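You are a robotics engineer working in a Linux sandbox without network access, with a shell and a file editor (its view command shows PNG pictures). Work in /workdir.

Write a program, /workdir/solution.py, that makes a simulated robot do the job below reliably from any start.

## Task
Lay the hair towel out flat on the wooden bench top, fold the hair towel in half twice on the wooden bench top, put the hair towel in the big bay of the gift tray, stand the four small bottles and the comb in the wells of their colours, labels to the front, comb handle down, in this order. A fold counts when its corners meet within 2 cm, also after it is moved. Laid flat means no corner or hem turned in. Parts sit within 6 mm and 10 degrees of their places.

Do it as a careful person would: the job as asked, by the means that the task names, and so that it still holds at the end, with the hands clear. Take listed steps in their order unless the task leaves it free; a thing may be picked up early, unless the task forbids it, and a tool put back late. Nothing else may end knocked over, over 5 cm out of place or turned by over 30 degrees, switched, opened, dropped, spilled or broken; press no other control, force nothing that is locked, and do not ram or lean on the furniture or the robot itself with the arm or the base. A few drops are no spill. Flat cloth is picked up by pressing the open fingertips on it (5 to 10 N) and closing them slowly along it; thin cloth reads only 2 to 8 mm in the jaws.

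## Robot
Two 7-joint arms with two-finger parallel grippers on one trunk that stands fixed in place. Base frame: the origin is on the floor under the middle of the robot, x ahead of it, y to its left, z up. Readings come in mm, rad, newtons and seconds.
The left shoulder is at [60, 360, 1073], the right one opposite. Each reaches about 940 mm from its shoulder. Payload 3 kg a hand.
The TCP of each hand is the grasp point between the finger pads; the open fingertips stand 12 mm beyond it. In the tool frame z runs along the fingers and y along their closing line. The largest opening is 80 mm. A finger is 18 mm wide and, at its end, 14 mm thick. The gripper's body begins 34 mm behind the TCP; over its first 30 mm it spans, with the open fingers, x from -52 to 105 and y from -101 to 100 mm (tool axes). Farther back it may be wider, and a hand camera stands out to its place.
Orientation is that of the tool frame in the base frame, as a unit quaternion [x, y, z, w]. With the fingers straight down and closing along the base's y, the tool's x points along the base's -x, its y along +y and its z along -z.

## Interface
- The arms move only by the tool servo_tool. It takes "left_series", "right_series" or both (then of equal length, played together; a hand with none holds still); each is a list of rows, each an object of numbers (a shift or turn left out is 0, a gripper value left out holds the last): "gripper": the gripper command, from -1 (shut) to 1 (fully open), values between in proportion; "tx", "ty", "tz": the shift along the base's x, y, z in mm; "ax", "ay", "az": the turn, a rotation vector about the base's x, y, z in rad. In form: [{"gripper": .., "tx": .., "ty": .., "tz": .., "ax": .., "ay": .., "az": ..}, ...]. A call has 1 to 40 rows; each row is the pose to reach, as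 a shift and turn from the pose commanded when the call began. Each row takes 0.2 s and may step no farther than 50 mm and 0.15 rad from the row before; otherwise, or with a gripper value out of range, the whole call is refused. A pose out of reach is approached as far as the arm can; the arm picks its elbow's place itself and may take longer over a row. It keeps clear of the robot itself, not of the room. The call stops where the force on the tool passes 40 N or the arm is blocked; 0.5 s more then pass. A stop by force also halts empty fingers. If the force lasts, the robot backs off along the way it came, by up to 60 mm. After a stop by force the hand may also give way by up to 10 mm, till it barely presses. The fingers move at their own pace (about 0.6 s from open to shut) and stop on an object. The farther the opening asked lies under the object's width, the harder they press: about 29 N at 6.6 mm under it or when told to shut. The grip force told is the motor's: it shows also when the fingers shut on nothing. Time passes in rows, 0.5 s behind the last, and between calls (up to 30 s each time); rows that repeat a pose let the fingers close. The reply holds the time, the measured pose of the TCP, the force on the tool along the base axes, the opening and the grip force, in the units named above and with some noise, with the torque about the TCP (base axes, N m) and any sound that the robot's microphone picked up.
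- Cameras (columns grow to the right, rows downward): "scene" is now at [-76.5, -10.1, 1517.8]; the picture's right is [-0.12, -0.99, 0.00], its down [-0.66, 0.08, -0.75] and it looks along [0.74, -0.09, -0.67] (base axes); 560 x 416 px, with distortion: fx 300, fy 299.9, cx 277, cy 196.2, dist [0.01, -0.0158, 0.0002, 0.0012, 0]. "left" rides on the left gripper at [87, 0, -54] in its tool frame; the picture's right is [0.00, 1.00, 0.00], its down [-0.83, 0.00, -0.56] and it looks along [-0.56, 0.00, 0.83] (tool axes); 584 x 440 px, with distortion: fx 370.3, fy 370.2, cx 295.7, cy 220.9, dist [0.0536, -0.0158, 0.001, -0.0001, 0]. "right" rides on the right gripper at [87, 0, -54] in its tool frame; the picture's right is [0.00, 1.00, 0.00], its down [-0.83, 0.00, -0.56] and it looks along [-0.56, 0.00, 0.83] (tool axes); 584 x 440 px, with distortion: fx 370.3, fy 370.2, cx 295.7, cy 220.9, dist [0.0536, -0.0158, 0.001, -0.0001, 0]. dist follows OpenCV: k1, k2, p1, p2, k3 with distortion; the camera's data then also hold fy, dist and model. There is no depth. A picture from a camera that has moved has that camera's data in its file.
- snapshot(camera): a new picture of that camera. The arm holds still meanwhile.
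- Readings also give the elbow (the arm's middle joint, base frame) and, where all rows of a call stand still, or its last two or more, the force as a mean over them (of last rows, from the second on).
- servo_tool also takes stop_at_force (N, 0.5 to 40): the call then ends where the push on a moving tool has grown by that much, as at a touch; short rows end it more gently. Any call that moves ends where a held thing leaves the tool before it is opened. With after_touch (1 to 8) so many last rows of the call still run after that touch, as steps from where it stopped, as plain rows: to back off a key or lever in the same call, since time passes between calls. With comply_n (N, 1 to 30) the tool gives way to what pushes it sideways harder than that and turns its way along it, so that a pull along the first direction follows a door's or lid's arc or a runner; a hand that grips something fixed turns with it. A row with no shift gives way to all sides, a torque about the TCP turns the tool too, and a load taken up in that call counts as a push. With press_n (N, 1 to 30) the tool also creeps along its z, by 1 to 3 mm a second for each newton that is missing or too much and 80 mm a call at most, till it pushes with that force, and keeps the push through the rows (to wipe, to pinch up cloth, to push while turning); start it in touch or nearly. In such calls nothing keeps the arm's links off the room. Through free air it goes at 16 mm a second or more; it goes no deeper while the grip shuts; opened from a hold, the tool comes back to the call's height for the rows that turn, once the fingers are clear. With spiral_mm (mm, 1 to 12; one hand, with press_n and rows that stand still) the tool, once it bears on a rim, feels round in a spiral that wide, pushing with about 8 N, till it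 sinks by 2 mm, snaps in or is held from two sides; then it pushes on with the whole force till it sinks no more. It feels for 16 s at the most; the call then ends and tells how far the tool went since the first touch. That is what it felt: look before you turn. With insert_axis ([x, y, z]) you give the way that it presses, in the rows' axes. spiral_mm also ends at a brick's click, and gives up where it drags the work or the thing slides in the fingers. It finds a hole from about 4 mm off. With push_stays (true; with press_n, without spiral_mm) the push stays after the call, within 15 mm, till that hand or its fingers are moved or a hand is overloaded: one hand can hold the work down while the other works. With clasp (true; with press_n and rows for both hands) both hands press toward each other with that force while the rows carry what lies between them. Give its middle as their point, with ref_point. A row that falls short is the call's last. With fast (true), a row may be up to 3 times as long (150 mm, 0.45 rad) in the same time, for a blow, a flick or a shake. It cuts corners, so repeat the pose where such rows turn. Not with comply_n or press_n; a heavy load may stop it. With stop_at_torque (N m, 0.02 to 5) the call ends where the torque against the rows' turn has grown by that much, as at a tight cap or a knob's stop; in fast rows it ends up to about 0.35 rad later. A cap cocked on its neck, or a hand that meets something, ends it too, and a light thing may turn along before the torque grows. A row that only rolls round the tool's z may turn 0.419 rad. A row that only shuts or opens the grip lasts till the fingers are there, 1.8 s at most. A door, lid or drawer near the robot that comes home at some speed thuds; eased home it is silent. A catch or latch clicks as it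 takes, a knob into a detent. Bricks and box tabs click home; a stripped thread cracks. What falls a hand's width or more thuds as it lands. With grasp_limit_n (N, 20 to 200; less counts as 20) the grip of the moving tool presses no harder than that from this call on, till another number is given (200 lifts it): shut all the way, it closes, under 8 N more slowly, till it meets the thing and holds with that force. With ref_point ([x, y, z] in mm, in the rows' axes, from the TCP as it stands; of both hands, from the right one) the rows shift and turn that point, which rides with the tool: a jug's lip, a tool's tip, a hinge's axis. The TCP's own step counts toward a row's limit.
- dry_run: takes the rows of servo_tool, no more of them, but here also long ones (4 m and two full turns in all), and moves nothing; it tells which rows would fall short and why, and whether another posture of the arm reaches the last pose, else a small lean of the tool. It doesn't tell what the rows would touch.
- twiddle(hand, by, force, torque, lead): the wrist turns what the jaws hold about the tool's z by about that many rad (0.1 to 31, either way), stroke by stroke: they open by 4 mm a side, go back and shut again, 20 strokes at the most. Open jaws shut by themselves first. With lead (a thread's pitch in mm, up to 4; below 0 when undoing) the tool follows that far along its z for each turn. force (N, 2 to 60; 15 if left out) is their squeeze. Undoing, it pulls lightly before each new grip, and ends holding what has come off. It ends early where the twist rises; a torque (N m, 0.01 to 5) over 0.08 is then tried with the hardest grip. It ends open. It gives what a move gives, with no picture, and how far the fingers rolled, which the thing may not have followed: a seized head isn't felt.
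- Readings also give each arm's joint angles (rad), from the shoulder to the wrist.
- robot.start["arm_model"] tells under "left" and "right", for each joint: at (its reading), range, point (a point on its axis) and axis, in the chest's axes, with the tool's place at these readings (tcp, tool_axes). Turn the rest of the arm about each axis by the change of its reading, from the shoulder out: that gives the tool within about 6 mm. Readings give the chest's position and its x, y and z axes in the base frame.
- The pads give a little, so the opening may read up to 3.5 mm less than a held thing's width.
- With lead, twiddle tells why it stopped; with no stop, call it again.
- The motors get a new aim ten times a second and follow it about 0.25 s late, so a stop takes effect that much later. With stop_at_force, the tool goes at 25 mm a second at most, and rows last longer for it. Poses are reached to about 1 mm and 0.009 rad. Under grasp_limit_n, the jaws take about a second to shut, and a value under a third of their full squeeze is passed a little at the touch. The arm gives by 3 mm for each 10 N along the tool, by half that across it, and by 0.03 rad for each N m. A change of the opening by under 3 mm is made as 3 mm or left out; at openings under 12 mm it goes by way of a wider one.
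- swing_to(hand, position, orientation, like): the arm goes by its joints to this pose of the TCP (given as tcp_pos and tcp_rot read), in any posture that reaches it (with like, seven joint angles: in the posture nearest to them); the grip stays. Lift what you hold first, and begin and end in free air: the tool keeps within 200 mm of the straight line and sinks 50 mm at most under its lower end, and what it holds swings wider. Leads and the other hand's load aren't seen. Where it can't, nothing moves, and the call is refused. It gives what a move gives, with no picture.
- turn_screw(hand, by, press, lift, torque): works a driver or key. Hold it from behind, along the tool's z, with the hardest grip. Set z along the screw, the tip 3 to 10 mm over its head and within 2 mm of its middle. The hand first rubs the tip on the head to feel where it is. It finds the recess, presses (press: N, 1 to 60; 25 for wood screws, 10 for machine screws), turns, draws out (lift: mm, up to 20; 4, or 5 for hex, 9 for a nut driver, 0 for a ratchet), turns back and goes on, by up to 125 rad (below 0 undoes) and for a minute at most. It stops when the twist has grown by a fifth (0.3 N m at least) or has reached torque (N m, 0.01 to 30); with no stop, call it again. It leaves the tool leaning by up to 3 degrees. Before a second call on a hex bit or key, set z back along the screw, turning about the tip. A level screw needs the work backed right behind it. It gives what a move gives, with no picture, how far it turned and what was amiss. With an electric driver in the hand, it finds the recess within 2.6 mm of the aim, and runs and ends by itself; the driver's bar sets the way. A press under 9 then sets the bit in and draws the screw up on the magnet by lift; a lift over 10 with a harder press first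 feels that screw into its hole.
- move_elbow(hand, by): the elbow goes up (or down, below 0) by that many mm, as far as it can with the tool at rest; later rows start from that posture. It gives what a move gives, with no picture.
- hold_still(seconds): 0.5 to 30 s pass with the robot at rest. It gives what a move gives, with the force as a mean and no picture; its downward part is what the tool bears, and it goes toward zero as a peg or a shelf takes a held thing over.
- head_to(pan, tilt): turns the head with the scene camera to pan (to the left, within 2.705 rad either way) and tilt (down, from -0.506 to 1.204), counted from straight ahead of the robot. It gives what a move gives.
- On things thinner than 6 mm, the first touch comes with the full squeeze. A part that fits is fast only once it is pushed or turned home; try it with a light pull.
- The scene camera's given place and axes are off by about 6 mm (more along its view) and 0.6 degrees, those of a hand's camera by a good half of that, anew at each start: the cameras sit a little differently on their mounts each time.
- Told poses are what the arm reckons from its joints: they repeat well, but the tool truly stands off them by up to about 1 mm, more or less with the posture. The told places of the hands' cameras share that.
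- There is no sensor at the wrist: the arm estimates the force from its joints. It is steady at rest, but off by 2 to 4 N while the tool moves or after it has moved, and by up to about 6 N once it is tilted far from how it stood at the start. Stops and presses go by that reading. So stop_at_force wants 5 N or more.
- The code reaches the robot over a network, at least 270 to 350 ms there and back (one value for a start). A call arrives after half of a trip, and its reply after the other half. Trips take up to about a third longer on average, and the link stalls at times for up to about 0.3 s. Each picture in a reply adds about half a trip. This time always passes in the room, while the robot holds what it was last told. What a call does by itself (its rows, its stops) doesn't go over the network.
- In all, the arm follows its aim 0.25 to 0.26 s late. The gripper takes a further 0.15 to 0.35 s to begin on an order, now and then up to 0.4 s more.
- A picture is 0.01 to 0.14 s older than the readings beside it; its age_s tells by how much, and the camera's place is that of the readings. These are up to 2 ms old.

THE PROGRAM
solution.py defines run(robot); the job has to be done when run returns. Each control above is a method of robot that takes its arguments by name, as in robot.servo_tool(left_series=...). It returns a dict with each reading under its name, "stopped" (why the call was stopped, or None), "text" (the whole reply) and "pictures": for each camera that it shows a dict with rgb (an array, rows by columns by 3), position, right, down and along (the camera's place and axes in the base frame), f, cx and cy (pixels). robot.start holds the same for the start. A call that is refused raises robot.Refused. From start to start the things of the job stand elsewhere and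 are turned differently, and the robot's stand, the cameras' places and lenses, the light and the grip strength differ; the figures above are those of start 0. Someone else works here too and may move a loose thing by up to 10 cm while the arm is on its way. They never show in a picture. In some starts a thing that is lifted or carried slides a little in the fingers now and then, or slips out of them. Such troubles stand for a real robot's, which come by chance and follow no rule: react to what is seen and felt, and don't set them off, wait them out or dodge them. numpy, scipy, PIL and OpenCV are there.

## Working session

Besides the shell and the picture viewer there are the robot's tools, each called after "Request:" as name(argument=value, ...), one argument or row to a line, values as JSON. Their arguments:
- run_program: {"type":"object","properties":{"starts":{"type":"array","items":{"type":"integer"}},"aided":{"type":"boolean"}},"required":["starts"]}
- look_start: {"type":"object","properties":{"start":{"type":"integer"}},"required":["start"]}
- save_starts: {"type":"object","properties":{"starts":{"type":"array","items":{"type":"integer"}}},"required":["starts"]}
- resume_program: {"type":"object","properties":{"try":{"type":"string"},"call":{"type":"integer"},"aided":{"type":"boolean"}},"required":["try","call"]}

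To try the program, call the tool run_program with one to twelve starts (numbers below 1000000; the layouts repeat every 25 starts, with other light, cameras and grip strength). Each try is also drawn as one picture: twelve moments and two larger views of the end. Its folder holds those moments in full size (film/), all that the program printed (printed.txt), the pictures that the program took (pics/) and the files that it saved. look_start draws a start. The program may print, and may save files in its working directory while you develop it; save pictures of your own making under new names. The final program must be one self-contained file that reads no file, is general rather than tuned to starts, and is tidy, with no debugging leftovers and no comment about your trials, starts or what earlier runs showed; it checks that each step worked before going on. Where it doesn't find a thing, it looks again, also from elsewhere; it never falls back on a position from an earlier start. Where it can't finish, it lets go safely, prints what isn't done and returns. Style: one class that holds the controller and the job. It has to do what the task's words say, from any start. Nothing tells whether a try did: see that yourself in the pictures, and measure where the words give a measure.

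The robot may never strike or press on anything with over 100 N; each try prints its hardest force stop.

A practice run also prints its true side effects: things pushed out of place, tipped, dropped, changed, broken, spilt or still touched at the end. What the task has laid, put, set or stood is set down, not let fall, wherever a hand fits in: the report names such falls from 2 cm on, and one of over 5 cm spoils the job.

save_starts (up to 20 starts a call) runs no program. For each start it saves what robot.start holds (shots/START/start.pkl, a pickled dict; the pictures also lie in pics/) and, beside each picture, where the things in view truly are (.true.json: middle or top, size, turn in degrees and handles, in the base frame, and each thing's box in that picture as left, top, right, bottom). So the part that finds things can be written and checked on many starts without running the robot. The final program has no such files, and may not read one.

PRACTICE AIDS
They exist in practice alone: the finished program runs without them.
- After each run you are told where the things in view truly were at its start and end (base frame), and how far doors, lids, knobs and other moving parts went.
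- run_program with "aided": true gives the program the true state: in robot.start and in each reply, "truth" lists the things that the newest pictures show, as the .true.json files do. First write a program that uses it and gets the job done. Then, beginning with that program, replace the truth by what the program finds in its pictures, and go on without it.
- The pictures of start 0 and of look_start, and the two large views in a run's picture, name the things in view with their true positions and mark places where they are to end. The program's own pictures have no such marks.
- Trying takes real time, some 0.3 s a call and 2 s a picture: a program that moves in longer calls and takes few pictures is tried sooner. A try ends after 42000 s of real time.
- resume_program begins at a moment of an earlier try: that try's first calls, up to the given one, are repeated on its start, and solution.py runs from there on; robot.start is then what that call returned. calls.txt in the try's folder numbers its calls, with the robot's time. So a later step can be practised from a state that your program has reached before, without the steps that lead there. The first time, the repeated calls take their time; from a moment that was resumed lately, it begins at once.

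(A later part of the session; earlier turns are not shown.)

Request:
run_program(
  starts=[600,601,602,603,604,605,606,607,608,609,610,611],
  aided=true,
)

```text
start 600: the program ran to its end; ended at 675 s after 272 calls; force stops 0; side effects: none; picture: runs/048_start600/film.png
truly, at the start (base frame, mm): hair towel middle [697.0, -17.0, 808.0], its own corners [[811.0, -5.0, 783.0], [679.0, -41.0, 783.0], [643.0, 95.0, 783.0], [702.0, -101.0, 783.0]], 21% lying open; wooden bench top top [770.0, -250.0, 780.0], turned -90.0 degrees; big bay of the gift tray top [667.0, -340.0, 784.0], turned -90.0 degrees; mini shampoo middle [574.0, -681.0, 833.0], turned 14.0 degrees; mini conditioner middle [628.0, -595.0, 841.0], turned -105.0 degrees; hair oil middle [719.0, -581.0, 821.0], turned 129.0 degrees; hair serum middle [568.0, -615.0, 833.0], turned -90.0 degrees; comb middle [568.0, -559.0, 855.0], turned -90.0 degrees; kit board middle [600.0, -555.0, 795.0], turned -90.0 degrees; gift tray middle [705.0, -340.0, 798.0], turned -90.0 degrees
truly, at the end (base frame, mm): hair towel middle [668.0, -343.0, 796.0], its own corners [[557.0, -400.0, 791.0], [559.0, -406.0, 802.0], [569.0, -403.0, 808.0], [568.0, -409.0, 790.0]], 26% lying open; wooden bench top top [770.0, -250.0, 780.0], turned -90.0 degrees; big bay of the gift tray top [667.0, -340.0, 784.0], turned -90.0 degrees; mini conditioner middle [833.0, -312.0, 837.0], turned -91.0 degrees; hair oil middle [833.0, -356.0, 825.0], turned -175.0 degrees; hair serum middle [833.0, -391.0, 829.0], turned 180.0 degrees; comb middle [836.0, -426.0, 852.0], turned 0.0 degrees; kit board middle [599.0, -555.0, 795.0], turned -90.0 degrees
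truly, parts that move: flip lid turns from 0 (shut) to 165 (open) degrees: 0 at the start, 0 to 0 on the way, 0 at the end; kitchen scale tare button slides from 0 (shut) to 2 (open) mm: -0 at the start, -0 to -0 on the way, -0 at the end; flip lid turns from 0 (shut) to 165 (open) degrees: 0 at the start, 0 to 0 on the way, 0 at the end; flip lid turns from 0 (shut) to 165 (open) degrees: 0 at the start, 0 to 0 on the way, 0 at the end

start 601: the program ran to its end; ended at 641 s after 263 calls; force stops 0; side effects: none; picture: runs/048_start601/film.png
truly, at the start (base frame, mm): hair towel middle [718.0, 123.0, 809.0], its own corners [[807.0, 200.0, 783.0], [705.0, 99.0, 784.0], [594.0, 165.0, 783.0], [751.0, 54.0, 784.0]], 20% lying open; wooden bench top top [770.0, -150.0, 780.0], turned -90.0 degrees; big bay of the gift tray top [667.0, -240.0, 784.0], turned -90.0 degrees; mini shampoo middle [754.0, -407.0, 833.0], turned 34.0 degrees; mini conditioner middle [628.0, -495.0, 841.0], turned -105.0 degrees; hair oil middle [564.0, -625.0, 821.0], turned 27.0 degrees; hair serum middle [568.0, -515.0, 833.0], turned -90.0 degrees; comb middle [568.0, -459.0, 855.0], turned -90.0 degrees; kit board middle [600.0, -455.0, 795.0], turned -90.0 degrees; gift tray middle [705.0, -240.0, 798.0], turned -90.0 degrees
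truly, at the end (base frame, mm): hair towel middle [669.0, -245.0, 796.0], its own corners [[558.0, -302.0, 791.0], [558.0, -306.0, 801.0], [570.0, -302.0, 807.0], [569.0, -309.0, 788.0]], 26% lying open; wooden bench top top [770.0, -150.0, 780.0], turned -90.0 degrees; big bay of the gift tray top [666.0, -240.0, 784.0], turned -90.0 degrees; mini shampoo middle [833.0, -163.0, 837.0], turned -89.0 degrees; mini conditioner middle [833.0, -212.0, 837.0], turned -91.0 degrees; hair oil middle [833.0, -257.0, 825.0], turned 0.0 degrees; hair serum middle [832.0, -291.0, 829.0], turned -180.0 degrees; comb middle [836.0, -326.0, 852.0], turned 0.0 degrees; kit board middle [600.0, -455.0, 795.0], turned -90.0 degrees
truly, parts that move: flip lid turns from 0 (shut) to 165 (open) degrees: 0 at the start, 0 to 0 on the way, 0 at the end; kitchen scale tare button slides from 0 (shut) to 2 (open) mm: -0 at the start, -0 to -0 on the way, -0 at the end; flip lid turns from 0 (shut) to 165 (open) degrees: 0 at the start, 0 to 0 on the way, 0 at the end; flip lid turns from 0 (shut) to 165 (open) degrees: 0 at the start, 0 to 0 on the way, 0 at the end; flip lid turns from 0 (shut) to 165 (open) degrees: 0 at the start, 0 to 0 on the way, 0 at the end; flip lid turns from 0 (shut) to 165 (open) degrees: 0 at the start, 0 to 0 on the way, 0 at the end

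start 602: the program ran to its end; ended at 1312 s after 512 calls; force stops 0; side effects: none; picture: runs/048_start602/film.png
truly, at the start (base frame, mm): hair towel middle [710.0, 88.0, 809.0], its own corners [[823.0, 117.0, 783.0], [687.0, 71.0, 784.0], [616.0, 183.0, 784.0], [710.0, 5.0, 783.0]], 20% lying open; wooden bench top top [770.0, -150.0, 780.0], turned -90.0 degrees; big bay of the gift tray top [667.0, -240.0, 784.0], turned -90.0 degrees; mini shampoo middle [697.0, -482.0, 833.0], turned 106.0 degrees; mini conditioner middle [628.0, -495.0, 841.0], turned -105.0 degrees; hair oil middle [697.0, -386.0, 821.0], turned -82.0 degrees; hair serum middle [568.0, -515.0, 833.0], turned -90.0 degrees; comb middle [568.0, -459.0, 855.0], turned -90.0 degrees; kit board middle [600.0, -455.0, 795.0], turned -90.0 degrees; gift tray middle [705.0, -240.0, 798.0], turned -90.0 degrees
truly, at the end (base frame, mm): hair towel middle [666.0, -242.0, 796.0], its own corners [[573.0, -308.0, 810.0], [570.0, -313.0, 787.0], [559.0, -307.0, 792.0], [561.0, -312.0, 803.0]], 26% lying open; wooden bench top top [770.0, -150.0, 780.0], turned -90.0 degrees; big bay of the gift tray top [668.0, -239.0, 784.0], turned -90.0 degrees; mini shampoo middle [834.0, -163.0, 837.0], turned -91.0 degrees; mini conditioner middle [834.0, -212.0, 837.0], turned -91.0 degrees; hair oil middle [834.0, -256.0, 825.0], turned 180.0 degrees; hair serum middle [833.0, -291.0, 829.0], turned 179.0 degrees; comb middle [837.0, -325.0, 851.0], turned 0.0 degrees; kit board middle [600.0, -455.0, 795.0], turned -90.0 degrees
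truly, parts that move: flip lid turns from 0 (shut) to 165 (open) degrees: 0 at the start, 0 to 0 on the way, 0 at the end; kitchen scale tare button slides from 0 (shut) to 2 (open) mm: -0 at the start, -0 to -0 on the way, -0 at the end; flip lid turns from 0 (shut) to 165 (open) degrees: 0 at the start, 0 to 0 on the way, 0 at the end; flip lid turns from 0 (shut) to 165 (open) degrees: 0 at the start, 0 to 0 on the way, 0 at the end; flip lid turns from 0 (shut) to 165 (open) degrees: 0 at the start, 0 to 0 on the way, 0 at the end

start 603: the program ran to its end; ended at 1592 s after 571 calls; force stops 0; side effects: none; picture: runs/048_start603/film.png
truly, at the start (base frame, mm): hair towel middle [704.0, 199.0, 810.0], its own corners [[799.0, 265.0, 783.0], [688.0, 172.0, 784.0], [593.0, 249.0, 783.0], [826.0, 199.0, 788.0]], 19% lying open; wooden bench top top [770.0, -50.0, 780.0], turned -90.0 degrees; big bay of the gift tray top [667.0, -140.0, 784.0], turned -90.0 degrees; mini shampoo middle [725.0, -377.0, 833.0], turned 123.0 degrees; mini conditioner middle [628.0, -395.0, 841.0], turned -105.0 degrees; hair oil middle [562.0, -492.0, 821.0], turned -17.0 degrees; hair serum middle [568.0, -415.0, 833.0], turned -90.0 degrees; comb middle [568.0, -359.0, 855.0], turned -90.0 degrees; kit board middle [600.0, -355.0, 795.0], turned -90.0 degrees; gift tray middle [705.0, -140.0, 798.0], turned -90.0 degrees
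truly, at the end (base frame, mm): hair towel middle [664.0, -154.0, 796.0], its own corners [[552.0, -213.0, 792.0], [553.0, -217.0, 800.0], [565.0, -214.0, 808.0], [562.0, -218.0, 788.0]], 26% lying open; wooden bench top top [770.0, -50.0, 780.0], turned -90.0 degrees; big bay of the gift tray top [665.0, -152.0, 784.0], turned -92.0 degrees; mini shampoo middle [833.0, -83.0, 837.0], turned -94.0 degrees; mini conditioner middle [831.0, -130.0, 837.0], turned -93.0 degrees; hair oil middle [830.0, -175.0, 825.0], turned -2.0 degrees; hair serum middle [828.0, -210.0, 829.0], turned 179.0 degrees; comb middle [830.0, -243.0, 852.0], turned -2.0 degrees; kit board middle [600.0, -355.0, 795.0], turned -90.0 degrees
truly, parts that move: flip lid turns from 0 (shut) to 165 (open) degrees: 0 at the start, 0 to 0 on the way, 0 at the end; kitchen scale tare button slides from 0 (shut) to 2 (open) mm: -0 at the start, -0 to -0 on the way, -0 at the end; flip lid turns from 0 (shut) to 165 (open) degrees: 0 at the start, 0 to 0 on the way, 0 at the end; flip lid turns from 0 (shut) to 165 (open) degrees: 0 at the start, 0 to 0 on the way, 0 at the end; flip lid turns from 0 (shut) to 165 (open) degrees: 0 at the start, 0 to 0 on the way, 0 at the end

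start 604: the program ran to its end; ended at 575 s after 244 calls; force stops 0; side effects: none; picture: runs/048_start604/film.png
truly, at the start (base frame, mm): hair towel middle [684.0, 84.0, 808.0], its own corners [[792.0, 114.0, 783.0], [657.0, 66.0, 785.0], [587.0, 182.0, 784.0], [809.0, 26.0, 797.0]], 20% lying open; wooden bench top top [770.0, -150.0, 780.0], turned -90.0 degrees; big bay of the gift tray top [667.0, -240.0, 784.0], turned -90.0 degrees; mini shampoo middle [574.0, -399.0, 841.0], turned -165.0 degrees; mini conditioner middle [624.0, -489.0, 841.0], turned -103.0 degrees; hair oil middle [758.0, -491.0, 821.0], turned 128.0 degrees; hair serum middle [564.0, -511.0, 833.0], turned -88.0 degrees; comb middle [563.0, -454.0, 855.0], turned -88.0 degrees; kit board middle [595.0, -450.0, 795.0], turned -88.0 degrees; gift tray middle [705.0, -240.0, 798.0], turned -90.0 degrees
truly, at the end (base frame, mm): hair towel middle [669.0, -241.0, 796.0], its own corners [[559.0, -299.0, 790.0], [560.0, -306.0, 801.0], [570.0, -302.0, 807.0], [571.0, -306.0, 788.0]], 26% lying open; wooden bench top top [770.0, -150.0, 780.0], turned -90.0 degrees; big bay of the gift tray top [666.0, -239.0, 784.0], turned -90.0 degrees; mini shampoo middle [833.0, -162.0, 837.0], turned -90.0 degrees; mini conditioner middle [832.0, -211.0, 837.0], turned -91.0 degrees; hair oil middle [832.0, -256.0, 825.0], turned -180.0 degrees; hair serum middle [833.0, -290.0, 829.0], turned 177.0 degrees; comb middle [836.0, -325.0, 852.0], turned 0.0 degrees; kit board middle [595.0, -450.0, 795.0], turned -88.0 degrees
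truly, parts that move: flip lid turns from 0 (shut) to 165 (open) degrees: 0 at the start, 0 to 0 on the way, 0 at the end; kitchen scale tare button slides from 0 (shut) to 2 (open) mm: -0 at the start, -0 to -0 on the way, -0 at the end; flip lid turns from 0 (shut) to 165 (open) degrees: 0 at the start, 0 to 0 on the way, 0 at the end; flip lid turns from 0 (shut) to 165 (open) degrees: 0 at the start, 0 to 0 on the way, 0 at the end; flip lid turns from 0 (shut) to 165 (open) degrees: 0 at the start, 0 to 0 on the way, 0 at the end; flip lid turns from 0 (shut) to 165 (open) degrees: 0 at the start, 0 to 0 on the way, 0 at the end

start 605: the program ran to its end; ended at 1155 s after 451 calls; force stops 0; side effects: none; picture: runs/048_start605/film.png
truly, at the start (base frame, mm): hair towel middle [743.0, 123.0, 808.0], its own corners [[822.0, 197.0, 783.0], [724.0, 89.0, 783.0], [624.0, 179.0, 783.0], [870.0, 156.0, 785.0]], 20% lying open; wooden bench top top [770.0, -150.0, 780.0], turned -90.0 degrees; big bay of the gift tray top [667.0, -240.0, 784.0], turned -90.0 degrees; mini shampoo middle [660.0, -626.0, 833.0], turned -119.0 degrees; mini conditioner middle [628.0, -495.0, 841.0], turned -105.0 degrees; hair oil middle [742.0, -487.0, 821.0], turned 82.0 degrees; hair serum middle [568.0, -515.0, 833.0], turned -90.0 degrees; comb middle [568.0, -459.0, 855.0], turned -90.0 degrees
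truly, at the end (base frame, mm): hair towel middle [667.0, -241.0, 796.0], its own corners [[564.0, -308.0, 801.0], [558.0, -307.0, 791.0], [573.0, -310.0, 787.0], [572.0, -304.0, 808.0]], 26% lying open; wooden bench top top [770.0, -150.0, 780.0], turned -90.0 degrees; big bay of the gift tray top [667.0, -240.0, 784.0], turned -90.0 degrees; mini shampoo middle [833.0, -163.0, 837.0], turned -92.0 degrees; mini conditioner middle [833.0, -212.0, 837.0], turned -91.0 degrees; hair oil middle [833.0, -256.0, 825.0], turned -1.0 degrees; hair serum middle [833.0, -291.0, 829.0], turned 179.0 degrees; comb middle [836.0, -326.0, 851.0], turned 0.0 degrees; kit board middle [599.0, -455.0, 795.0], turned -90.0 degrees
truly, parts that move: flip lid turns from 0 (shut) to 165 (open) degrees: 0 at the start, 0 to 0 on the way, 0 at the end; kitchen scale tare button slides from 0 (shut) to 2 (open) mm: -0 at the start, -0 to -0 on the way, -0 at the end; flip lid turns from 0 (shut) to 165 (open) degrees: 0 at the start, 0 to 0 on the way, 0 at the end; flip lid turns from 0 (shut) to 165 (open) degrees: 0 at the start, 0 to 0 on the way, 0 at the end; flip lid turns from 0 (shut) to 165 (open) degrees: 0 at the start, 0 to 0 on the way, 0 at the end

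start 606: the program ran to its end; ended at 2582 s after 938 calls; force stops 0; side effects: none; picture: runs/048_start606/film.png
truly, at the start (base frame, mm): hair towel middle [662.0, 118.0, 810.0], its own corners [[776.0, 137.0, 783.0], [636.0, 98.0, 783.0], [599.0, 229.0, 783.0], [671.0, 43.0, 785.0]], 20% lying open; wooden bench top top [770.0, -150.0, 780.0], turned -90.0 degrees; big bay of the gift tray top [667.0, -240.0, 784.0], turned -90.0 degrees; mini shampoo middle [692.0, -577.0, 833.0], turned 156.0 degrees; mini conditioner middle [628.0, -495.0, 841.0], turned -105.0 degrees; hair oil middle [636.0, -614.0, 821.0], turned 7.0 degrees; hair serum middle [568.0, -515.0, 833.0], turned -90.0 degrees; comb middle [568.0, -459.0, 855.0], turned -90.0 degrees
truly, at the end (base frame, mm): hair towel middle [666.0, -238.0, 796.0], its own corners [[568.0, -304.0, 787.0], [568.0, -307.0, 804.0], [563.0, -307.0, 798.0], [556.0, -299.0, 795.0]], 26% lying open; wooden bench top top [770.0, -150.0, 780.0], turned -90.0 degrees; big bay of the gift tray top [667.0, -239.0, 784.0], turned -90.0 degrees; mini shampoo middle [834.0, -164.0, 837.0], turned -93.0 degrees; mini conditioner middle [834.0, -212.0, 837.0], turned -92.0 degrees; hair oil middle [833.0, -257.0, 825.0], turned -180.0 degrees; hair serum middle [832.0, -291.0, 829.0], turned 178.0 degrees; comb middle [837.0, -326.0, 851.0], turned -1.0 degrees; kit board middle [600.0, -455.0, 795.0], turned -90.0 degrees
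truly, parts that move: flip lid turns from 0 (shut) to 165 (open) degrees: 0 at the start, 0 to 0 on the way, 0 at the end; flip lid turns from 0 (shut) to 165 (open) degrees: 0 at the start, 0 to 0 on the way, 0 at the end; flip lid turns from 0 (shut) to 165 (open) degrees: 0 at the start, 0 to 0 on the way, 0 at the end; kitchen scale tare button slides from 0 (shut) to 2 (open) mm: -0 at the start, -0 to -0 on the way, -0 at the end; flip lid turns from 0 (shut) to 165 (open) degrees: 0 at the start, 0 to 0 on the way, 0 at the end; flip lid turns from 0 (shut) to 165 (open) degrees: 0 at the start, 0 to 0 on the way, 0 at the end

start 607: the program ran to its end; ended at 2857 s after 1119 calls; force stops 0; side effects: none; picture: runs/048_start607/film.png
truly, at the start (base frame, mm): hair towel middle [720.0, 80.0, 810.0], its own corners [[822.0, 130.0, 783.0], [700.0, 52.0, 783.0], [613.0, 145.0, 783.0], [844.0, 68.0, 787.0]], 19% lying open; wooden bench top top [770.0, -150.0, 780.0], turned -90.0 degrees; big bay of the gift tray top [667.0, -240.0, 784.0], turned -90.0 degrees; mini shampoo middle [641.0, -613.0, 798.0], turned 2.0 degrees; mini conditioner middle [624.0, -493.0, 841.0], turned -105.0 degrees; hair oil middle [734.0, -442.0, 821.0], turned -175.0 degrees; hair serum middle [564.0, -512.0, 833.0], turned -90.0 degrees; comb middle [564.0, -456.0, 855.0], turned -90.0 degrees
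truly, at the end (base frame, mm): hair towel middle [669.0, -242.0, 796.0], its own corners [[571.0, -302.0, 811.0], [569.0, -307.0, 787.0], [559.0, -301.0, 792.0], [560.0, -305.0, 802.0]], 26% lying open; wooden bench top top [770.0, -150.0, 780.0], turned -90.0 degrees; big bay of the gift tray top [667.0, -240.0, 784.0], turned -90.0 degrees; mini shampoo middle [586.0, -26.0, 798.0], turned -90.0 degrees; mini conditioner middle [624.0, -493.0, 841.0], turned -105.0 degrees; hair oil middle [834.0, -257.0, 825.0], turned -179.0 degrees; hair serum middle [564.0, -512.0, 833.0], turned -90.0 degrees; comb middle [564.0, -456.0, 855.0], turned -90.0 degrees; kit board middle [596.0, -452.0, 795.0], turned -90.0 degrees
truly, parts that move: flip lid turns from 0 (shut) to 165 (open) degrees: 0 at the start, 0 to 0 on the way, 0 at the end; kitchen scale tare button slides from 0 (shut) to 2 (open) mm: -0 at the start, -0 to -0 on the way, -0 at the end; top drawer unit drawer slides from 0 (shut) to 455 (open) mm: 0 at the start, 0 to 0 on the way, 0 at the end; flip lid turns from 0 (shut) to 165 (open) degrees: 0 at the start, 0 to 0 on the way, 0 at the end; flip lid turns from 0 (shut) to 165 (open) degrees: 0 at the start, 0 to 0 on the way, 0 at the end

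start 608: the program ran to its end; ended at 964 s after 371 calls; force stops 0; side effects: none; picture: runs/048_start608/film.png
truly, at the start (base frame, mm): hair towel middle [724.0, 82.0, 808.0], its own corners [[823.0, 142.0, 783.0], [706.0, 57.0, 783.0], [607.0, 134.0, 783.0], [854.0, 64.0, 792.0]], 20% lying open; wooden bench top top [770.0, -150.0, 780.0], turned -90.0 degrees; big bay of the gift tray top [667.0, -240.0, 784.0], turned -90.0 degrees; mini shampoo middle [715.0, -447.0, 833.0], turned 54.0 degrees; mini conditioner middle [628.0, -495.0, 841.0], turned -105.0 degrees; hair oil middle [589.0, -618.0, 821.0], turned 5.0 degrees; hair serum middle [568.0, -515.0, 833.0], turned -90.0 degrees; comb middle [568.0, -459.0, 855.0], turned -90.0 degrees; kit board middle [600.0, -455.0, 795.0], turned -90.0 degrees; gift tray middle [705.0, -240.0, 798.0], turned -90.0 degrees
truly, at the end (base frame, mm): hair towel middle [667.0, -241.0, 796.0], its own corners [[559.0, -302.0, 792.0], [558.0, -307.0, 801.0], [572.0, -301.0, 807.0], [568.0, -311.0, 791.0]], 26% lying open; wooden bench top top [770.0, -150.0, 780.0], turned -90.0 degrees; big bay of the gift tray top [667.0, -240.0, 784.0], turned -90.0 degrees; mini shampoo middle [834.0, -163.0, 837.0], turned -89.0 degrees; mini conditioner middle [833.0, -213.0, 837.0], turned -91.0 degrees; hair oil middle [833.0, -257.0, 825.0], turned 0.0 degrees; hair serum middle [833.0, -291.0, 829.0], turned -180.0 degrees; comb middle [836.0, -326.0, 852.0], turned 0.0 degrees; kit board middle [599.0, -455.0, 795.0], turned -90.0 degrees
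truly, parts that move: flip lid turns from 0 (shut) to 165 (open) degrees: 0 at the start, 0 to 0 on the way, 0 at the end; kitchen scale tare button slides from 0 (shut) to 2 (open) mm: -0 at the start, -0 to -0 on the way, -0 at the end; flip lid turns from 0 (shut) to 165 (open) degrees: 0 at the start, 0 to 0 on the way, 0 at the end; flip lid turns from 0 (shut) to 165 (open) degrees: 0 at the start, 0 to 0 on the way, 0 at the end; flip lid turns from 0 (shut) to 165 (open) degrees: 0 at the start, 0 to 0 on the way, 0 at the end

start 609: the program ran to its end; ended at 1396 s after 549 calls; force stops 0; side effects: none; picture: runs/048_start609/film.png
truly, at the start (base frame, mm): hair towel middle [693.0, 22.0, 809.0], its own corners [[798.0, 66.0, 783.0], [670.0, -3.0, 783.0], [585.0, 88.0, 784.0], [820.0, 14.0, 786.0]], 19% lying open; wooden bench top top [770.0, -200.0, 780.0], turned -90.0 degrees; big bay of the gift tray top [667.0, -290.0, 784.0], turned -90.0 degrees; mini shampoo middle [757.0, -608.0, 833.0], turned -112.0 degrees; mini conditioner middle [628.0, -545.0, 841.0], turned -105.0 degrees; hair oil middle [697.0, -524.0, 821.0], turned 74.0 degrees; hair serum middle [568.0, -565.0, 833.0], turned -90.0 degrees; comb middle [568.0, -509.0, 855.0], turned -90.0 degrees; kit board middle [600.0, -505.0, 795.0], turned -90.0 degrees; gift tray middle [705.0, -290.0, 798.0], turned -90.0 degrees
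truly, at the end (base frame, mm): hair towel middle [669.0, -292.0, 797.0], its own corners [[571.0, -348.0, 787.0], [573.0, -364.0, 801.0], [566.0, -364.0, 795.0], [562.0, -355.0, 794.0]], 25% lying open; wooden bench top top [770.0, -200.0, 780.0], turned -90.0 degrees; big bay of the gift tray top [667.0, -290.0, 784.0], turned -90.0 degrees; mini shampoo middle [757.0, -608.0, 833.0], turned -112.0 degrees; mini conditioner middle [628.0, -545.0, 841.0], turned -105.0 degrees; hair oil middle [697.0, -524.0, 821.0], turned 74.0 degrees; hair serum middle [568.0, -565.0, 833.0], turned -90.0 degrees; comb middle [568.0, -509.0, 855.0], turned -90.0 degrees; kit board middle [600.0, -505.0, 795.0], turned -90.0 degrees
truly, parts that move: flip lid turns from 0 (shut) to 165 (open) degrees: 0 at the start, 0 to 0 on the way, 0 at the end; kitchen scale tare button slides from 0 (shut) to 2 (open) mm: -0 at the start, -0 to -0 on the way, -0 at the end

start 610: the program ran to its end; ended at 1008 s after 382 calls; force stops 0; side effects: none; picture: runs/048_start610/film.png
truly, at the start (base frame, mm): hair towel middle [636.0, 122.0, 810.0], its own corners [[750.0, 140.0, 783.0], [610.0, 101.0, 783.0], [573.0, 233.0, 783.0], [645.0, 46.0, 785.0]], 21% lying open; wooden bench top top [770.0, -150.0, 780.0], turned -90.0 degrees; big bay of the gift tray top [667.0, -240.0, 784.0], turned -90.0 degrees; mini shampoo middle [642.0, -385.0, 841.0], turned -7.0 degrees; mini conditioner middle [628.0, -495.0, 841.0], turned -105.0 degrees; hair oil middle [744.0, -498.0, 821.0], turned -136.0 degrees; hair serum middle [568.0, -515.0, 833.0], turned -90.0 degrees; comb middle [568.0, -459.0, 855.0], turned -90.0 degrees; kit board middle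 [600.0, -455.0, 795.0], turned -90.0 degrees; gift tray middle [705.0, -240.0, 798.0], turned -90.0 degrees
truly, at the end (base frame, mm): hair towel middle [664.0, -241.0, 796.0], its own corners [[568.0, -310.0, 787.0], [568.0, -310.0, 806.0], [560.0, -310.0, 800.0], [558.0, -308.0, 794.0]], 26% lying open; wooden bench top top [770.0, -150.0, 780.0], turned -90.0 degrees; big bay of the gift tray top [667.0, -239.0, 784.0], turned -90.0 degrees; mini shampoo middle [833.0, -163.0, 837.0], turned -89.0 degrees; mini conditioner middle [833.0, -212.0, 837.0], turned -90.0 degrees; hair oil middle [832.0, -256.0, 825.0], turned -178.0 degrees; hair serum middle [833.0, -291.0, 829.0], turned -179.0 degrees; comb middle [837.0, -325.0, 852.0], turned 0.0 degrees; kit board middle [600.0, -455.0, 795.0], turned -89.0 degrees
truly, parts that move: flip lid turns from 0 (shut) to 165 (open) degrees: 0 at the start, 0 to 0 on the way, 0 at the end; flip lid turns from 0 (shut) to 165 (open) degrees: 0 at the start, 0 to 0 on the way, 0 at the end; flip lid turns from 0 (shut) to 165 (open) degrees: 0 at the start, 0 to 0 on the way, 0 at the end; kitchen scale tare button slides from 0 (shut) to 2 (open) mm: -0 at the start, -0 to -0 on the way, -0 at the end; flip lid turns from 0 (shut) to 165 (open) degrees: 0 at the start, 0 to 0 on the way, 0 at the end; flip lid turns from 0 (shut) to 165 (open) degrees: 0 at the start, 0 to 0 on the way, 0 at the end

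start 611: the program ran to its end; ended at 927 s after 371 calls; force stops 0; side effects: none; picture: runs/048_start611/film.png
truly, at the start (base frame, mm): hair towel middle [707.0, 35.0, 810.0], its own corners [[792.0, 109.0, 783.0], [692.0, 6.0, 785.0], [581.0, 74.0, 783.0], [835.0, 66.0, 797.0]], 19% lying open; wooden bench top top [770.0, -250.0, 780.0], turned -90.0 degrees; big bay of the gift tray top [667.0, -340.0, 784.0], turned -90.0 degrees; mini shampoo middle [538.0, -685.0, 833.0], turned 69.0 degrees; mini conditioner middle [628.0, -595.0, 841.0], turned -105.0 degrees; hair oil middle [749.0, -615.0, 821.0], turned 132.0 degrees; hair serum middle [568.0, -615.0, 833.0], turned -90.0 degrees; comb middle [568.0, -559.0, 855.0], turned -90.0 degrees; kit board middle [600.0, -555.0, 795.0], turned -90.0 degrees; gift tray middle [705.0, -340.0, 798.0], turned -90.0 degrees
truly, at the end (base frame, mm): hair towel middle [665.0, -343.0, 796.0], its own corners [[572.0, -409.0, 811.0], [571.0, -415.0, 788.0], [560.0, -410.0, 792.0], [560.0, -413.0, 803.0]], 25% lying open; wooden bench top top [770.0, -250.0, 780.0], turned -90.0 degrees; big bay of the gift tray top [667.0, -340.0, 784.0], turned -90.0 degrees; mini shampoo middle [538.0, -685.0, 833.0], turned 69.0 degrees; mini conditioner middle [628.0, -595.0, 841.0], turned -105.0 degrees; hair oil middle [749.0, -615.0, 821.0], turned 132.0 degrees; hair serum middle [568.0, -615.0, 833.0], turned -90.0 degrees; comb middle [568.0, -559.0, 855.0], turned -90.0 degrees; kit board middle [600.0, -555.0, 795.0], turned -90.0 degrees
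truly, parts that move: flip lid turns from 0 (shut) to 165 (open) degrees: 0 at the start, 0 to 0 on the way, 0 at the end; kitchen scale tare button slides from 0 (shut) to 2 (open) mm: -0 at the start, -0 to -0 on the way, -0 at the end
```

```bash
cd /workdir && for s in 600 601 602 603 604 605 606 607 608 609 610 611; do echo "== $s"; grep -E "^(Laying|Folding|Standing|Giving|Not done|Done|Clearing|The )|find_packet|stopped stopped" runs/048_start$s/log.txt | sed -E 's/find_packet \[.*-> \[\[.*\] ([0-9.inf]+)\] \| w.* MAX/fp est \1 MAX/' | cut -c1-130 | uniq | head -50; done
```

```text
== 600
   #78 stopped stopped in row 4 (left hand): the force on the tool changed by as much as was asked; the commanded pose now li
#120 t337 fp est 13.93 MAX 10.8
#127 t363 fp est 11.05 MAX 12.2
#150 t426 fp est 14.99 MAX 14.2
   #168 stopped stopped in row 17 (right hand): the force on the tool changed by as much as was asked; the commanded pose now 
Done.
== 601
   #48 stopped stopped in row 3 (right hand): the force on the tool changed by as much as was asked; the commanded pose now l
#90 t238 fp est 8.14 MAX 10.6
#97 t266 fp est 7.76 MAX 12.2
#120 t331 fp est 13.40 MAX 13.0
   #161 stopped stopped in row 4 (right hand): the held thing left the tool; the commanded pose is now the measured one
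   #163 stopped stopped in row 10 (right hand): the force on the tool changed by as much as was asked; the commanded pose now 
Standing the things in their wells: stopped in row 10 (right hand): the force on the tool changed by as much as was asked; the com
Done.
== 602
   #46 stopped stopped in row 4 (left hand): the force on the tool changed by as much as was asked; the commanded pose now li
#88 t226 fp est 18.86 MAX 17.0
Folding the towel: the corners do not meet.
   #125 stopped stopped in row 6 (right hand): the force on the tool changed by as much as was asked; the commanded pose now l
   #139 stopped stopped in row 4 (right hand): the force on the tool changed by as much as was asked; the commanded pose now l
   #149 stopped stopped in row 10 (left hand): the held thing left the tool; the commanded pose is now the measured one
   #176 stopped stopped in row 9 (left hand): the held thing left the tool; the commanded pose is now the measured one
   #215 stopped stopped in row 3 (left hand): the force on the tool changed by as much as was asked; the commanded pose now li
#257 t727 fp est 6.97 MAX 9.5
#264 t753 fp est 7.68 MAX 11.4
#287 t815 fp est 16.41 MAX 13.2
#292 t824 fp est 16.89 MAX 14.0
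   #305 stopped stopped in row 4 (right hand): the held thing left the tool; the commanded pose is now the measured one
   #307 stopped stopped in row 11 (right hand): the force on the tool changed by as much as was asked; the commanded pose now 
Standing the things in their wells: stopped in row 11 (right hand): the force on the tool changed by as much as was asked; the com
   #321 stopped stopped in row 4 (right hand): the held thing left the tool; the commanded pose is now the measured one
   #323 stopped stopped in row 11 (right hand): the force on the tool changed by as much as was asked; the commanded pose now 
Standing the things in their wells: stopped in row 11 (right hand): the force on the tool changed by as much as was asked; the com
   #337 stopped stopped in row 4 (right hand): the held thing left the tool; the commanded pose is now the measured one
Standing the things in their wells: the fingers are empty.
   #408 stopped stopped in row 25 (right hand): the force on the tool changed by as much as was asked; the commanded pose now 
Done.
== 603
   #59 stopped stopped in row 4 (left hand): the force on the tool changed by as much as was asked; the commanded pose now li
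#101 t280 fp est 16.56 MAX 8.9
Folding the towel: the corners do not meet.
   #178 stopped stopped in row 5 (right hand): the force on the tool changed by as much as was asked; the commanded pose now l
#220 t626 fp est 23.76 MAX 12.0
Folding the towel: the corners do not meet.
Laying the towel out: the corner is not where it was.
   #306 stopped stopped in row 4 (left hand): the force on the tool changed by as much as was asked; the commanded pose now li
   #320 stopped stopped in row 3 (right hand): the force on the tool changed by as much as was asked; the commanded pose now l
   #373 stopped stopped in row 4 (right hand): the force on the tool changed by as much as was asked; the commanded pose now l
#415 t1233 fp est 10.13 MAX 10.6
#422 t1260 fp est 7.80 MAX 9.9
#445 t1322 fp est 16.83 MAX 13.0
   #467 stopped stopped in row 16 (right hand): the force on the tool changed by as much as was asked; the commanded pose now 
Done.
== 604
   #46 stopped stopped in row 3 (left hand): the force on the tool changed by as much as was asked; the commanded pose now li
#88 t225 fp est 14.19 MAX 11.7
#95 t251 fp est 8.55 MAX 11.7
#118 t314 fp est 14.87 MAX 13.9
Done.
== 605
   #51 stopped stopped in row 5 (left hand): the force on the tool changed by as much as was asked; the commanded pose now li
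#93 t247 fp est inf MAX 40.0
Folding the towel: the corners do not meet.
   #127 stopped stopped in row 2 (left hand): the held thing left the tool; the commanded pose is now the measured one
Laying the towel out: stopped in row 2 (left hand): the held thing left the tool; the commanded pose is now the measured one.
   #157 stopped stopped in row 3 (right hand): the force on the tool changed by as much as was asked; the commanded pose now l
#199 t541 fp est 15.98 MAX 10.8
Folding the towel: the corners do not meet.
   #232 stopped stopped in row 10 (left hand): the held thing left the tool; the commanded pose is now the measured one
   #250 stopped stopped in row 4 (left hand): the force on the tool changed by as much as was asked; the commanded pose now li
#292 t804 fp est 11.78 MAX 12.0
#299 t830 fp est 11.58 MAX 11.2
#322 t892 fp est 16.83 MAX 14.3
   #392 stopped stopped in row 11 (right hand): the force on the tool changed by as much as was asked; the commanded pose now 
   #395 stopped stopped in row 17 (right hand): the force on the tool changed by as much as was asked; the commanded pose now 
Done.
== 606
   #84 stopped stopped in row 3 (left hand): the force on the tool changed by as much as was asked; the commanded pose now li
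#126 t361 fp est 10.71 MAX 12.7
#133 t387 fp est 8.92 MAX 12.7
#156 t450 fp est 18.97 MAX 16.1
Folding the towel: the corners have moved apart.
   #163 stopped stopped in row 14 (right hand): the force on the tool changed by as much as was asked; the commanded pose now 
   #206 stopped stopped in row 6 (left hand): the force on the tool changed by as much as was asked; the commanded pose now li
   #246 stopped stopped in row 6 (left hand): the force on the tool changed by as much as was asked; the commanded pose now li
   #274 stopped stopped in row 5 (left hand): the force on the tool changed by as much as was asked; the commanded pose now li
   #313 stopped stopped in row 5 (right hand): the force on the tool changed by as much as was asked; the commanded pose now l
#355 t1052 fp est 16.51 MAX 11.4
Folding the towel: the corners do not meet.
   #401 stopped stopped in row 9 (left hand): the held thing left the tool; the commanded pose is now the measured one
   #428 stopped stopped in row 10 (left hand): the held thing left the tool; the commanded pose is now the measured one
   #458 stopped stopped in row 4 (left hand): the force on the tool changed by as much as was asked; the commanded pose now li
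#500 t1477 fp est 17.67 MAX 40.1
Folding the towel: the corners do not meet.
   #538 stopped stopped in row 5 (left hand): the force on the tool changed by as much as was asked; the commanded pose now li
   #551 stopped stopped in row 4 (right hand): the held thing left the tool; the commanded pose is now the measured one
Laying the towel out: stopped in row 4 (right hand): the held thing left the tool; the commanded pose is now the measured one.
   #590 stopped stopped in row 8 (left hand): the force on the tool changed by as much as was asked; the commanded pose now li
   #612 stopped stopped in row 5 (left hand): the force on the tool changed by as much as was asked; the commanded pose now li
   #629 stopped stopped in row 3 (left hand): the force on the tool changed by as much as was asked; the commanded pose now li
#671 t1984 fp est 16.97 MAX 12.1
#678 t2012 fp est 15.51 MAX 10.8
#701 t2072 fp est 17.85 MAX 14.4
   #719 stopped stopped in row 11 (right hand): the force on the tool changed by as much as was asked; the commanded pose now 
   #722 stopped stopped in row 11 (right hand): the force on the tool changed by as much as was asked; the commanded pose now 
   #725 stopped stopped in row 11 (right hand): the force on the tool changed by as much as was asked; the commanded pose now 
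Standing the things in their wells: the shampoo does not go in.
   #747 stopped stopped in row 11 (right hand): the force on the tool changed by as much as was asked; the commanded pose now 
   #750 stopped stopped in row 10 (right hand): the force on the tool changed by as much as was asked; the commanded pose now 
   #753 stopped stopped in row 11 (right hand): the force on the tool changed by as much as was asked; the commanded pose now 
Standing the things in their wells: the shampoo does not go in.
   #775 stopped stopped in row 10 (right hand): the force on the tool changed by as much as was asked; the commanded pose now 
   #778 stopped stopped in row 11 (right hand): the force on the tool changed by as much as was asked; the commanded pose now 
   #781 stopped stopped in row 11 (right hand): the force on the tool changed by as much as was asked; the commanded pose now 
Standing the things in their wells: the shampoo does not go in.
   #803 stopped stopped in row 11 (right hand): the force on the tool changed by as much as was asked; the commanded pose now 
   #806 stopped stopped in row 11 (right hand): the force on the tool changed by as much as was asked; the commanded pose now 
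   #809 stopped stopped in row 11 (right hand): the force on the tool changed by as much as was asked; the commanded pose now 
Standing the things in their wells: the shampoo does not go in.
   #831 stopped stopped in row 11 (right hand): the force on the tool changed by as much as was asked; the commanded pose now 
Done.
== 607
   #46 stopped stopped in row 3 (left hand): the force on the tool changed by as much as was asked; the commanded pose now li
#88 t232 fp est 17.09 MAX 11.0
Folding the towel: the corners do not meet.
Laying the towel out: the corner is not where it was.
   #172 stopped stopped in row 4 (left hand): the force on the tool changed by as much as was asked; the commanded pose now li
   #194 stopped stopped in row 5 (left hand): the force on the tool changed by as much as was asked; the commanded pose now li
   #211 stopped stopped in row 5 (left hand): the force on the tool changed by as much as was asked; the commanded pose now li
#253 t701 fp est 17.26 MAX 14.6
Folding the towel: the corners do not meet.
   #310 stopped stopped in row 2 (left hand): the force on the tool changed by as much as was asked; the commanded pose now li
#352 t977 fp est 25.62 MAX 21.5
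Folding the towel: the corners do not meet.
   #442 stopped stopped in row 2 (left hand): the force on the tool changed by as much as was asked; the commanded pose now li
   #464 stopped stopped in row 5 (left hand): the force on the tool changed by as much as was asked; the commanded pose now li
Laying the towel out: the left hand has no hold on the cloth.
   #498 stopped stopped in row 2 (left hand): the held thing left the tool; the commanded pose is now the measured one
Laying the towel out: stopped in row 2 (left hand): the held thing left the tool; the commanded pose is now the measured one.
   #533 stopped stopped in row 2 (left hand): the force on the tool changed by as much as was asked; the commanded pose now li
#575 t1630 fp est 5.98 MAX 10.3
#582 t1656 fp est 6.81 MAX 11.2
#605 t1716 fp est 13.91 MAX 13.0
Standing the things in their wells: the right hand fell short of [ 642. -656.  845.].
Standing the things in their wells: the right hand fell short of [ 642. -637.  845.].
Standing the things in their wells: the right hand fell short of [ 642. -656.  845.].
   #680 stopped stopped in row 25 (right hand): the force on the tool changed by as much as was asked; the commanded pose now 
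   #731 stopped stopped in row 25 (right hand): the force on the tool changed by as much as was asked; the commanded pose now 
   #753 stopped stopped in row 25 (right hand): the force on the tool changed by as much as was asked; the commanded pose now 
   #798 stopped stopped in row 25 (right hand): the force on the tool changed by as much as was asked; the commanded pose now 
   #865 stopped stopped in row 25 (right hand): the force on the tool changed by as much as was asked; the commanded pose now 
   #932 stopped stopped in row 25 (right hand): the force on the tool changed by as much as was asked; the commanded pose now 
   #976 stopped stopped in row 25 (right hand): the force on the tool changed by as much as was asked; the commanded pose now 
   #1020 stopped stopped in row 25 (right hand): the force on the tool changed by as much as was asked; the commanded pose now 
   #1088 stopped stopped in row 25 (right hand): the force on the tool changed by as much as was asked; the commanded pose now 
   #1111 stopped stopped in row 25 (right hand): the force on the tool changed by as much as was asked; the commanded pose now 
Not done: the serum is not in its well, the shampoo is not in its well, the conditioner is not in its well, the comb is not in its
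== 608
   #52 stopped stopped in row 4 (right hand): the force on the tool changed by as much as was asked; the commanded pose now l
#94 t268 fp est 16.25 MAX 21.9
Folding the towel: the corners do not meet.
   #144 stopped stopped in row 3 (left hand): the force on the tool changed by as much as was asked; the commanded pose now li
#186 t536 fp est 11.04 MAX 14.9
#193 t562 fp est 9.69 MAX 14.1
#216 t625 fp est 12.96 MAX 15.2
   #269 stopped stopped in row 4 (right hand): the held thing left the tool; the commanded pose is now the measured one
   #271 stopped stopped in row 10 (right hand): the force on the tool changed by as much as was asked; the commanded pose now 
Standing the things in their wells: stopped in row 10 (right hand): the force on the tool changed by as much as was asked; the com
   #315 stopped stopped in row 17 (right hand): the force on the tool changed by as much as was asked; the commanded pose now 
Done.
== 609
   #46 stopped stopped in row 2 (right hand): the force on the tool changed by as much as was asked; the commanded pose now l
#88 t225 fp est inf MAX 39.1
Folding the towel: the corners do not meet.
   #132 stopped stopped in row 3 (right hand): the force on the tool changed by as much as was asked; the commanded pose now l
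#174 t472 find_packet [[[773.4, 35.5] [-0.0, 1.0] 209.00 145.00] 780.00] -> !! the towel is not folded evenly | w 79.7 79.9 | [[84
Folding the towel: the towel is not folded evenly.
   #219 stopped stopped in row 5 (left hand): the held thing left the tool; the commanded pose is now the measured one
Laying the towel out: the left hand has no hold on the cloth.
   #283 stopped stopped in row 4 (left hand): the force on the tool changed by as much as was asked; the commanded pose now li
#325 t914 fp est 7.79 MAX 16.8
#332 t940 fp est 7.95 MAX 17.1
#355 t1001 fp est 16.62 MAX 16.8
Standing the things in their wells: the right hand fell short of [ 742. -679.  995.].
Not done: the serum is not in its well, the hair oil is not in its well, the shampoo is not in its well, the conditioner is not in
== 610
   #78 stopped stopped in row 3 (right hand): the force on the tool changed by as much as was asked; the commanded pose now l
#120 t340 fp est 20.99 MAX 16.5
Folding the towel: the corners do not meet.
   #182 stopped stopped in row 5 (left hand): the force on the tool changed by as much as was asked; the commanded pose now li
#224 t634 fp est 7.57 MAX 10.0
#231 t660 fp est 7.98 MAX 11.0
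#254 t723 fp est 14.01 MAX 10.2
#259 t732 fp est 12.82 MAX 11.0
Done.
== 611
   #48 stopped stopped in row 2 (left hand): the force on the tool changed by as much as was asked; the commanded pose now li
#90 t232 fp est 16.75 MAX 13.0
Folding the towel: the corners do not meet.
   #114 stopped stopped in row 5 (right hand): the force on the tool changed by as much as was asked; the commanded pose now l
   #148 stopped stopped in row 4 (left hand): the force on the tool changed by as much as was asked; the commanded pose now li
#190 t524 fp est 7.34 MAX 12.4
#197 t550 fp est 7.80 MAX 12.4
#220 t614 fp est 14.05 MAX 13.0
#225 t622 fp est 12.03 MAX 12.6
Standing the things in their wells: the right hand fell short of [ 732. -684.  995.].
Not done: the serum is not in its well, the hair oil is not in its well, the shampoo is not in its well, the conditioner is not in
```

```bash
cd /workdir && for s in 609 611; do echo "== $s"; tail -22 runs/048_start$s/log.txt | cut -c1-250; tail -12 runs/048_start$s/calls.txt | cut -c1-200; done
```

```text
== 609
Standing the things in their wells: the right hand fell short of [ 742. -679.  995.].
   #492 right hand out of reach, approached as far as the arm can: row 4 (row 4: joint 1 at its end (1 is at the shoulder); short by 15.0 mm and 0.017 rad)
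Standing the things in their wells: the right hand fell short of [ 742. -679.  995.].
   #498 right hand out of reach, approached as far as the arm can: row 4 (row 4: joint 1 at its end (1 is at the shoulder); short by 17.0 mm and 0.017 rad)
Standing the things in their wells: the right hand fell short of [ 742. -679.  995.].
   #504 right hand out of reach, approached as far as the arm can: row 4 (row 4: joint 1 at its end (1 is at the shoulder); short by 16.0 mm and 0.017 rad)
Standing the things in their wells: the right hand fell short of [ 742. -679.  995.].
   #510 right hand out of reach, approached as far as the arm can: row 4 (row 4: joint 1 at its end (1 is at the shoulder); short by 14.0 mm and 0.0 rad)
Standing the things in their wells: the right hand fell short of [ 742. -679.  995.].
   #516 right hand out of reach, approached as far as the arm can: row 4 (row 4: joint 1 at its end (1 is at the shoulder); short by 16.0 mm and 0.017 rad)
Standing the things in their wells: the right hand fell short of [ 742. -679.  995.].
   #522 right hand out of reach, approached as far as the arm can: row 4 (row 4: joint 1 at its end (1 is at the shoulder); short by 16.0 mm and 0.017 rad)
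Standing the things in their wells: the right hand fell short of [ 742. -679.  995.].
   #528 right hand out of reach, approached as far as the arm can: row 4 (row 4: joint 1 at its end (1 is at the shoulder); short by 15.0 mm and 0.017 rad)
Standing the things in their wells: the right hand fell short of [ 742. -679.  995.].
   #534 right hand out of reach, approached as far as the arm can: row 4 (row 4: joint 1 at its end (1 is at the shoulder); short by 17.0 mm and 0.017 rad)
Standing the things in their wells: the right hand fell short of [ 742. -679.  995.].
   #540 right hand out of reach, approached as far as the arm can: row 4 (row 4: joint 1 at its end (1 is at the shoulder); short by 17.0 mm and 0.017 rad)
Standing the things in their wells: the right hand fell short of [ 742. -679.  995.].
   #546 right hand out of reach, approached as far as the arm can: row 4 (row 4: joint 1 at its end (1 is at the shoulder); short by 13.0 mm and 0.0 rad)
Standing the things in their wells: the right hand fell short of [ 742. -679.  995.].
Not done: the serum is not in its well, the hair oil is not in its well, the shampoo is not in its well, the conditioner is not in its well, the comb is not in its well.
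538 1373.8 s servo_tool
539 1374.1 s snapshot
540 1377.6 s servo_tool
541 1379.2 s servo_tool
542 1382.6 s servo_tool
543 1382.9 s snapshot
544 1386.1 s servo_tool
545 1386.4 s snapshot
546 1389.7 s servo_tool
547 1391.3 s servo_tool
548 1392.9 s servo_tool
549 1395.9 s servo_tool
== 611
Standing the things in their wells: the right hand fell short of [ 732. -684.  995.].
   #314 right hand out of reach, approached as far as the arm can: row 2 (row 2: joint 1 at its end (1 is at the shoulder); short by 7.0 mm and 0.0 rad)
Standing the things in their wells: the right hand fell short of [ 732. -684.  995.].
   #320 right hand out of reach, approached as far as the arm can: row 3 (row 3: joint 1 at its end (1 is at the shoulder); short by 37.0 mm and 0.017 rad)
Standing the things in their wells: the right hand fell short of [ 732. -684.  995.].
   #326 right hand out of reach, approached as far as the arm can: row 2 (row 2: joint 1 at its end (1 is at the shoulder); short by 7.0 mm and 0.0 rad)
Standing the things in their wells: the right hand fell short of [ 732. -684.  995.].
   #332 right hand out of reach, approached as far as the arm can: row 2 (row 2: joint 1 at its end (1 is at the shoulder); short by 9.0 mm and 0.0 rad)
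Standing the things in their wells: the right hand fell short of [ 732. -684.  995.].
   #338 right hand out of reach, approached as far as the arm can: row 2 (row 2: joint 1 at its end (1 is at the shoulder); short by 7.0 mm and 0.0 rad)
Standing the things in their wells: the right hand fell short of [ 732. -684.  995.].
   #344 right hand out of reach, approached as far as the arm can: row 2 (row 2: joint 1 at its end (1 is at the shoulder); short by 7.0 mm and 0.0 rad)
Standing the things in their wells: the right hand fell short of [ 732. -684.  995.].
   #350 right hand out of reach, approached as far as the arm can: row 2 (row 2: joint 1 at its end (1 is at the shoulder); short by 5.0 mm and 0.0 rad)
Standing the things in their wells: the right hand fell short of [ 732. -684.  995.].
   #356 right hand out of reach, approached as far as the arm can: row 2 (row 2: joint 1 at its end (1 is at the shoulder); short by 8.0 mm and 0.0 rad)
Standing the things in their wells: the right hand fell short of [ 732. -684.  995.].
   #362 right hand out of reach, approached as far as the arm can: row 2 (row 2: joint 1 at its end (1 is at the shoulder); short by 8.0 mm and 0.0 rad)
Standing the things in their wells: the right hand fell short of [ 732. -684.  995.].
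   #368 right hand out of reach, approached as far as the arm can: row 2 (row 2: joint 1 at its end (1 is at the shoulder); short by 9.0 mm and 0.0 rad)
Standing the things in their wells: the right hand fell short of [ 732. -684.  995.].
Not done: the serum is not in its well, the hair oil is not in its well, the shampoo is not in its well, the conditioner is not in its well, the comb is not in its well.
360 904.6 s servo_tool
361 904.9 s snapshot
362 908.1 s servo_tool
363 909.7 s servo_tool
364 913.0 s servo_tool
365 913.4 s snapshot
366 916.6 s servo_tool
367 917.0 s snapshot
368 920.2 s servo_tool
369 921.9 s servo_tool
370 923.5 s servo_tool
371 926.6 s servo_tool
```

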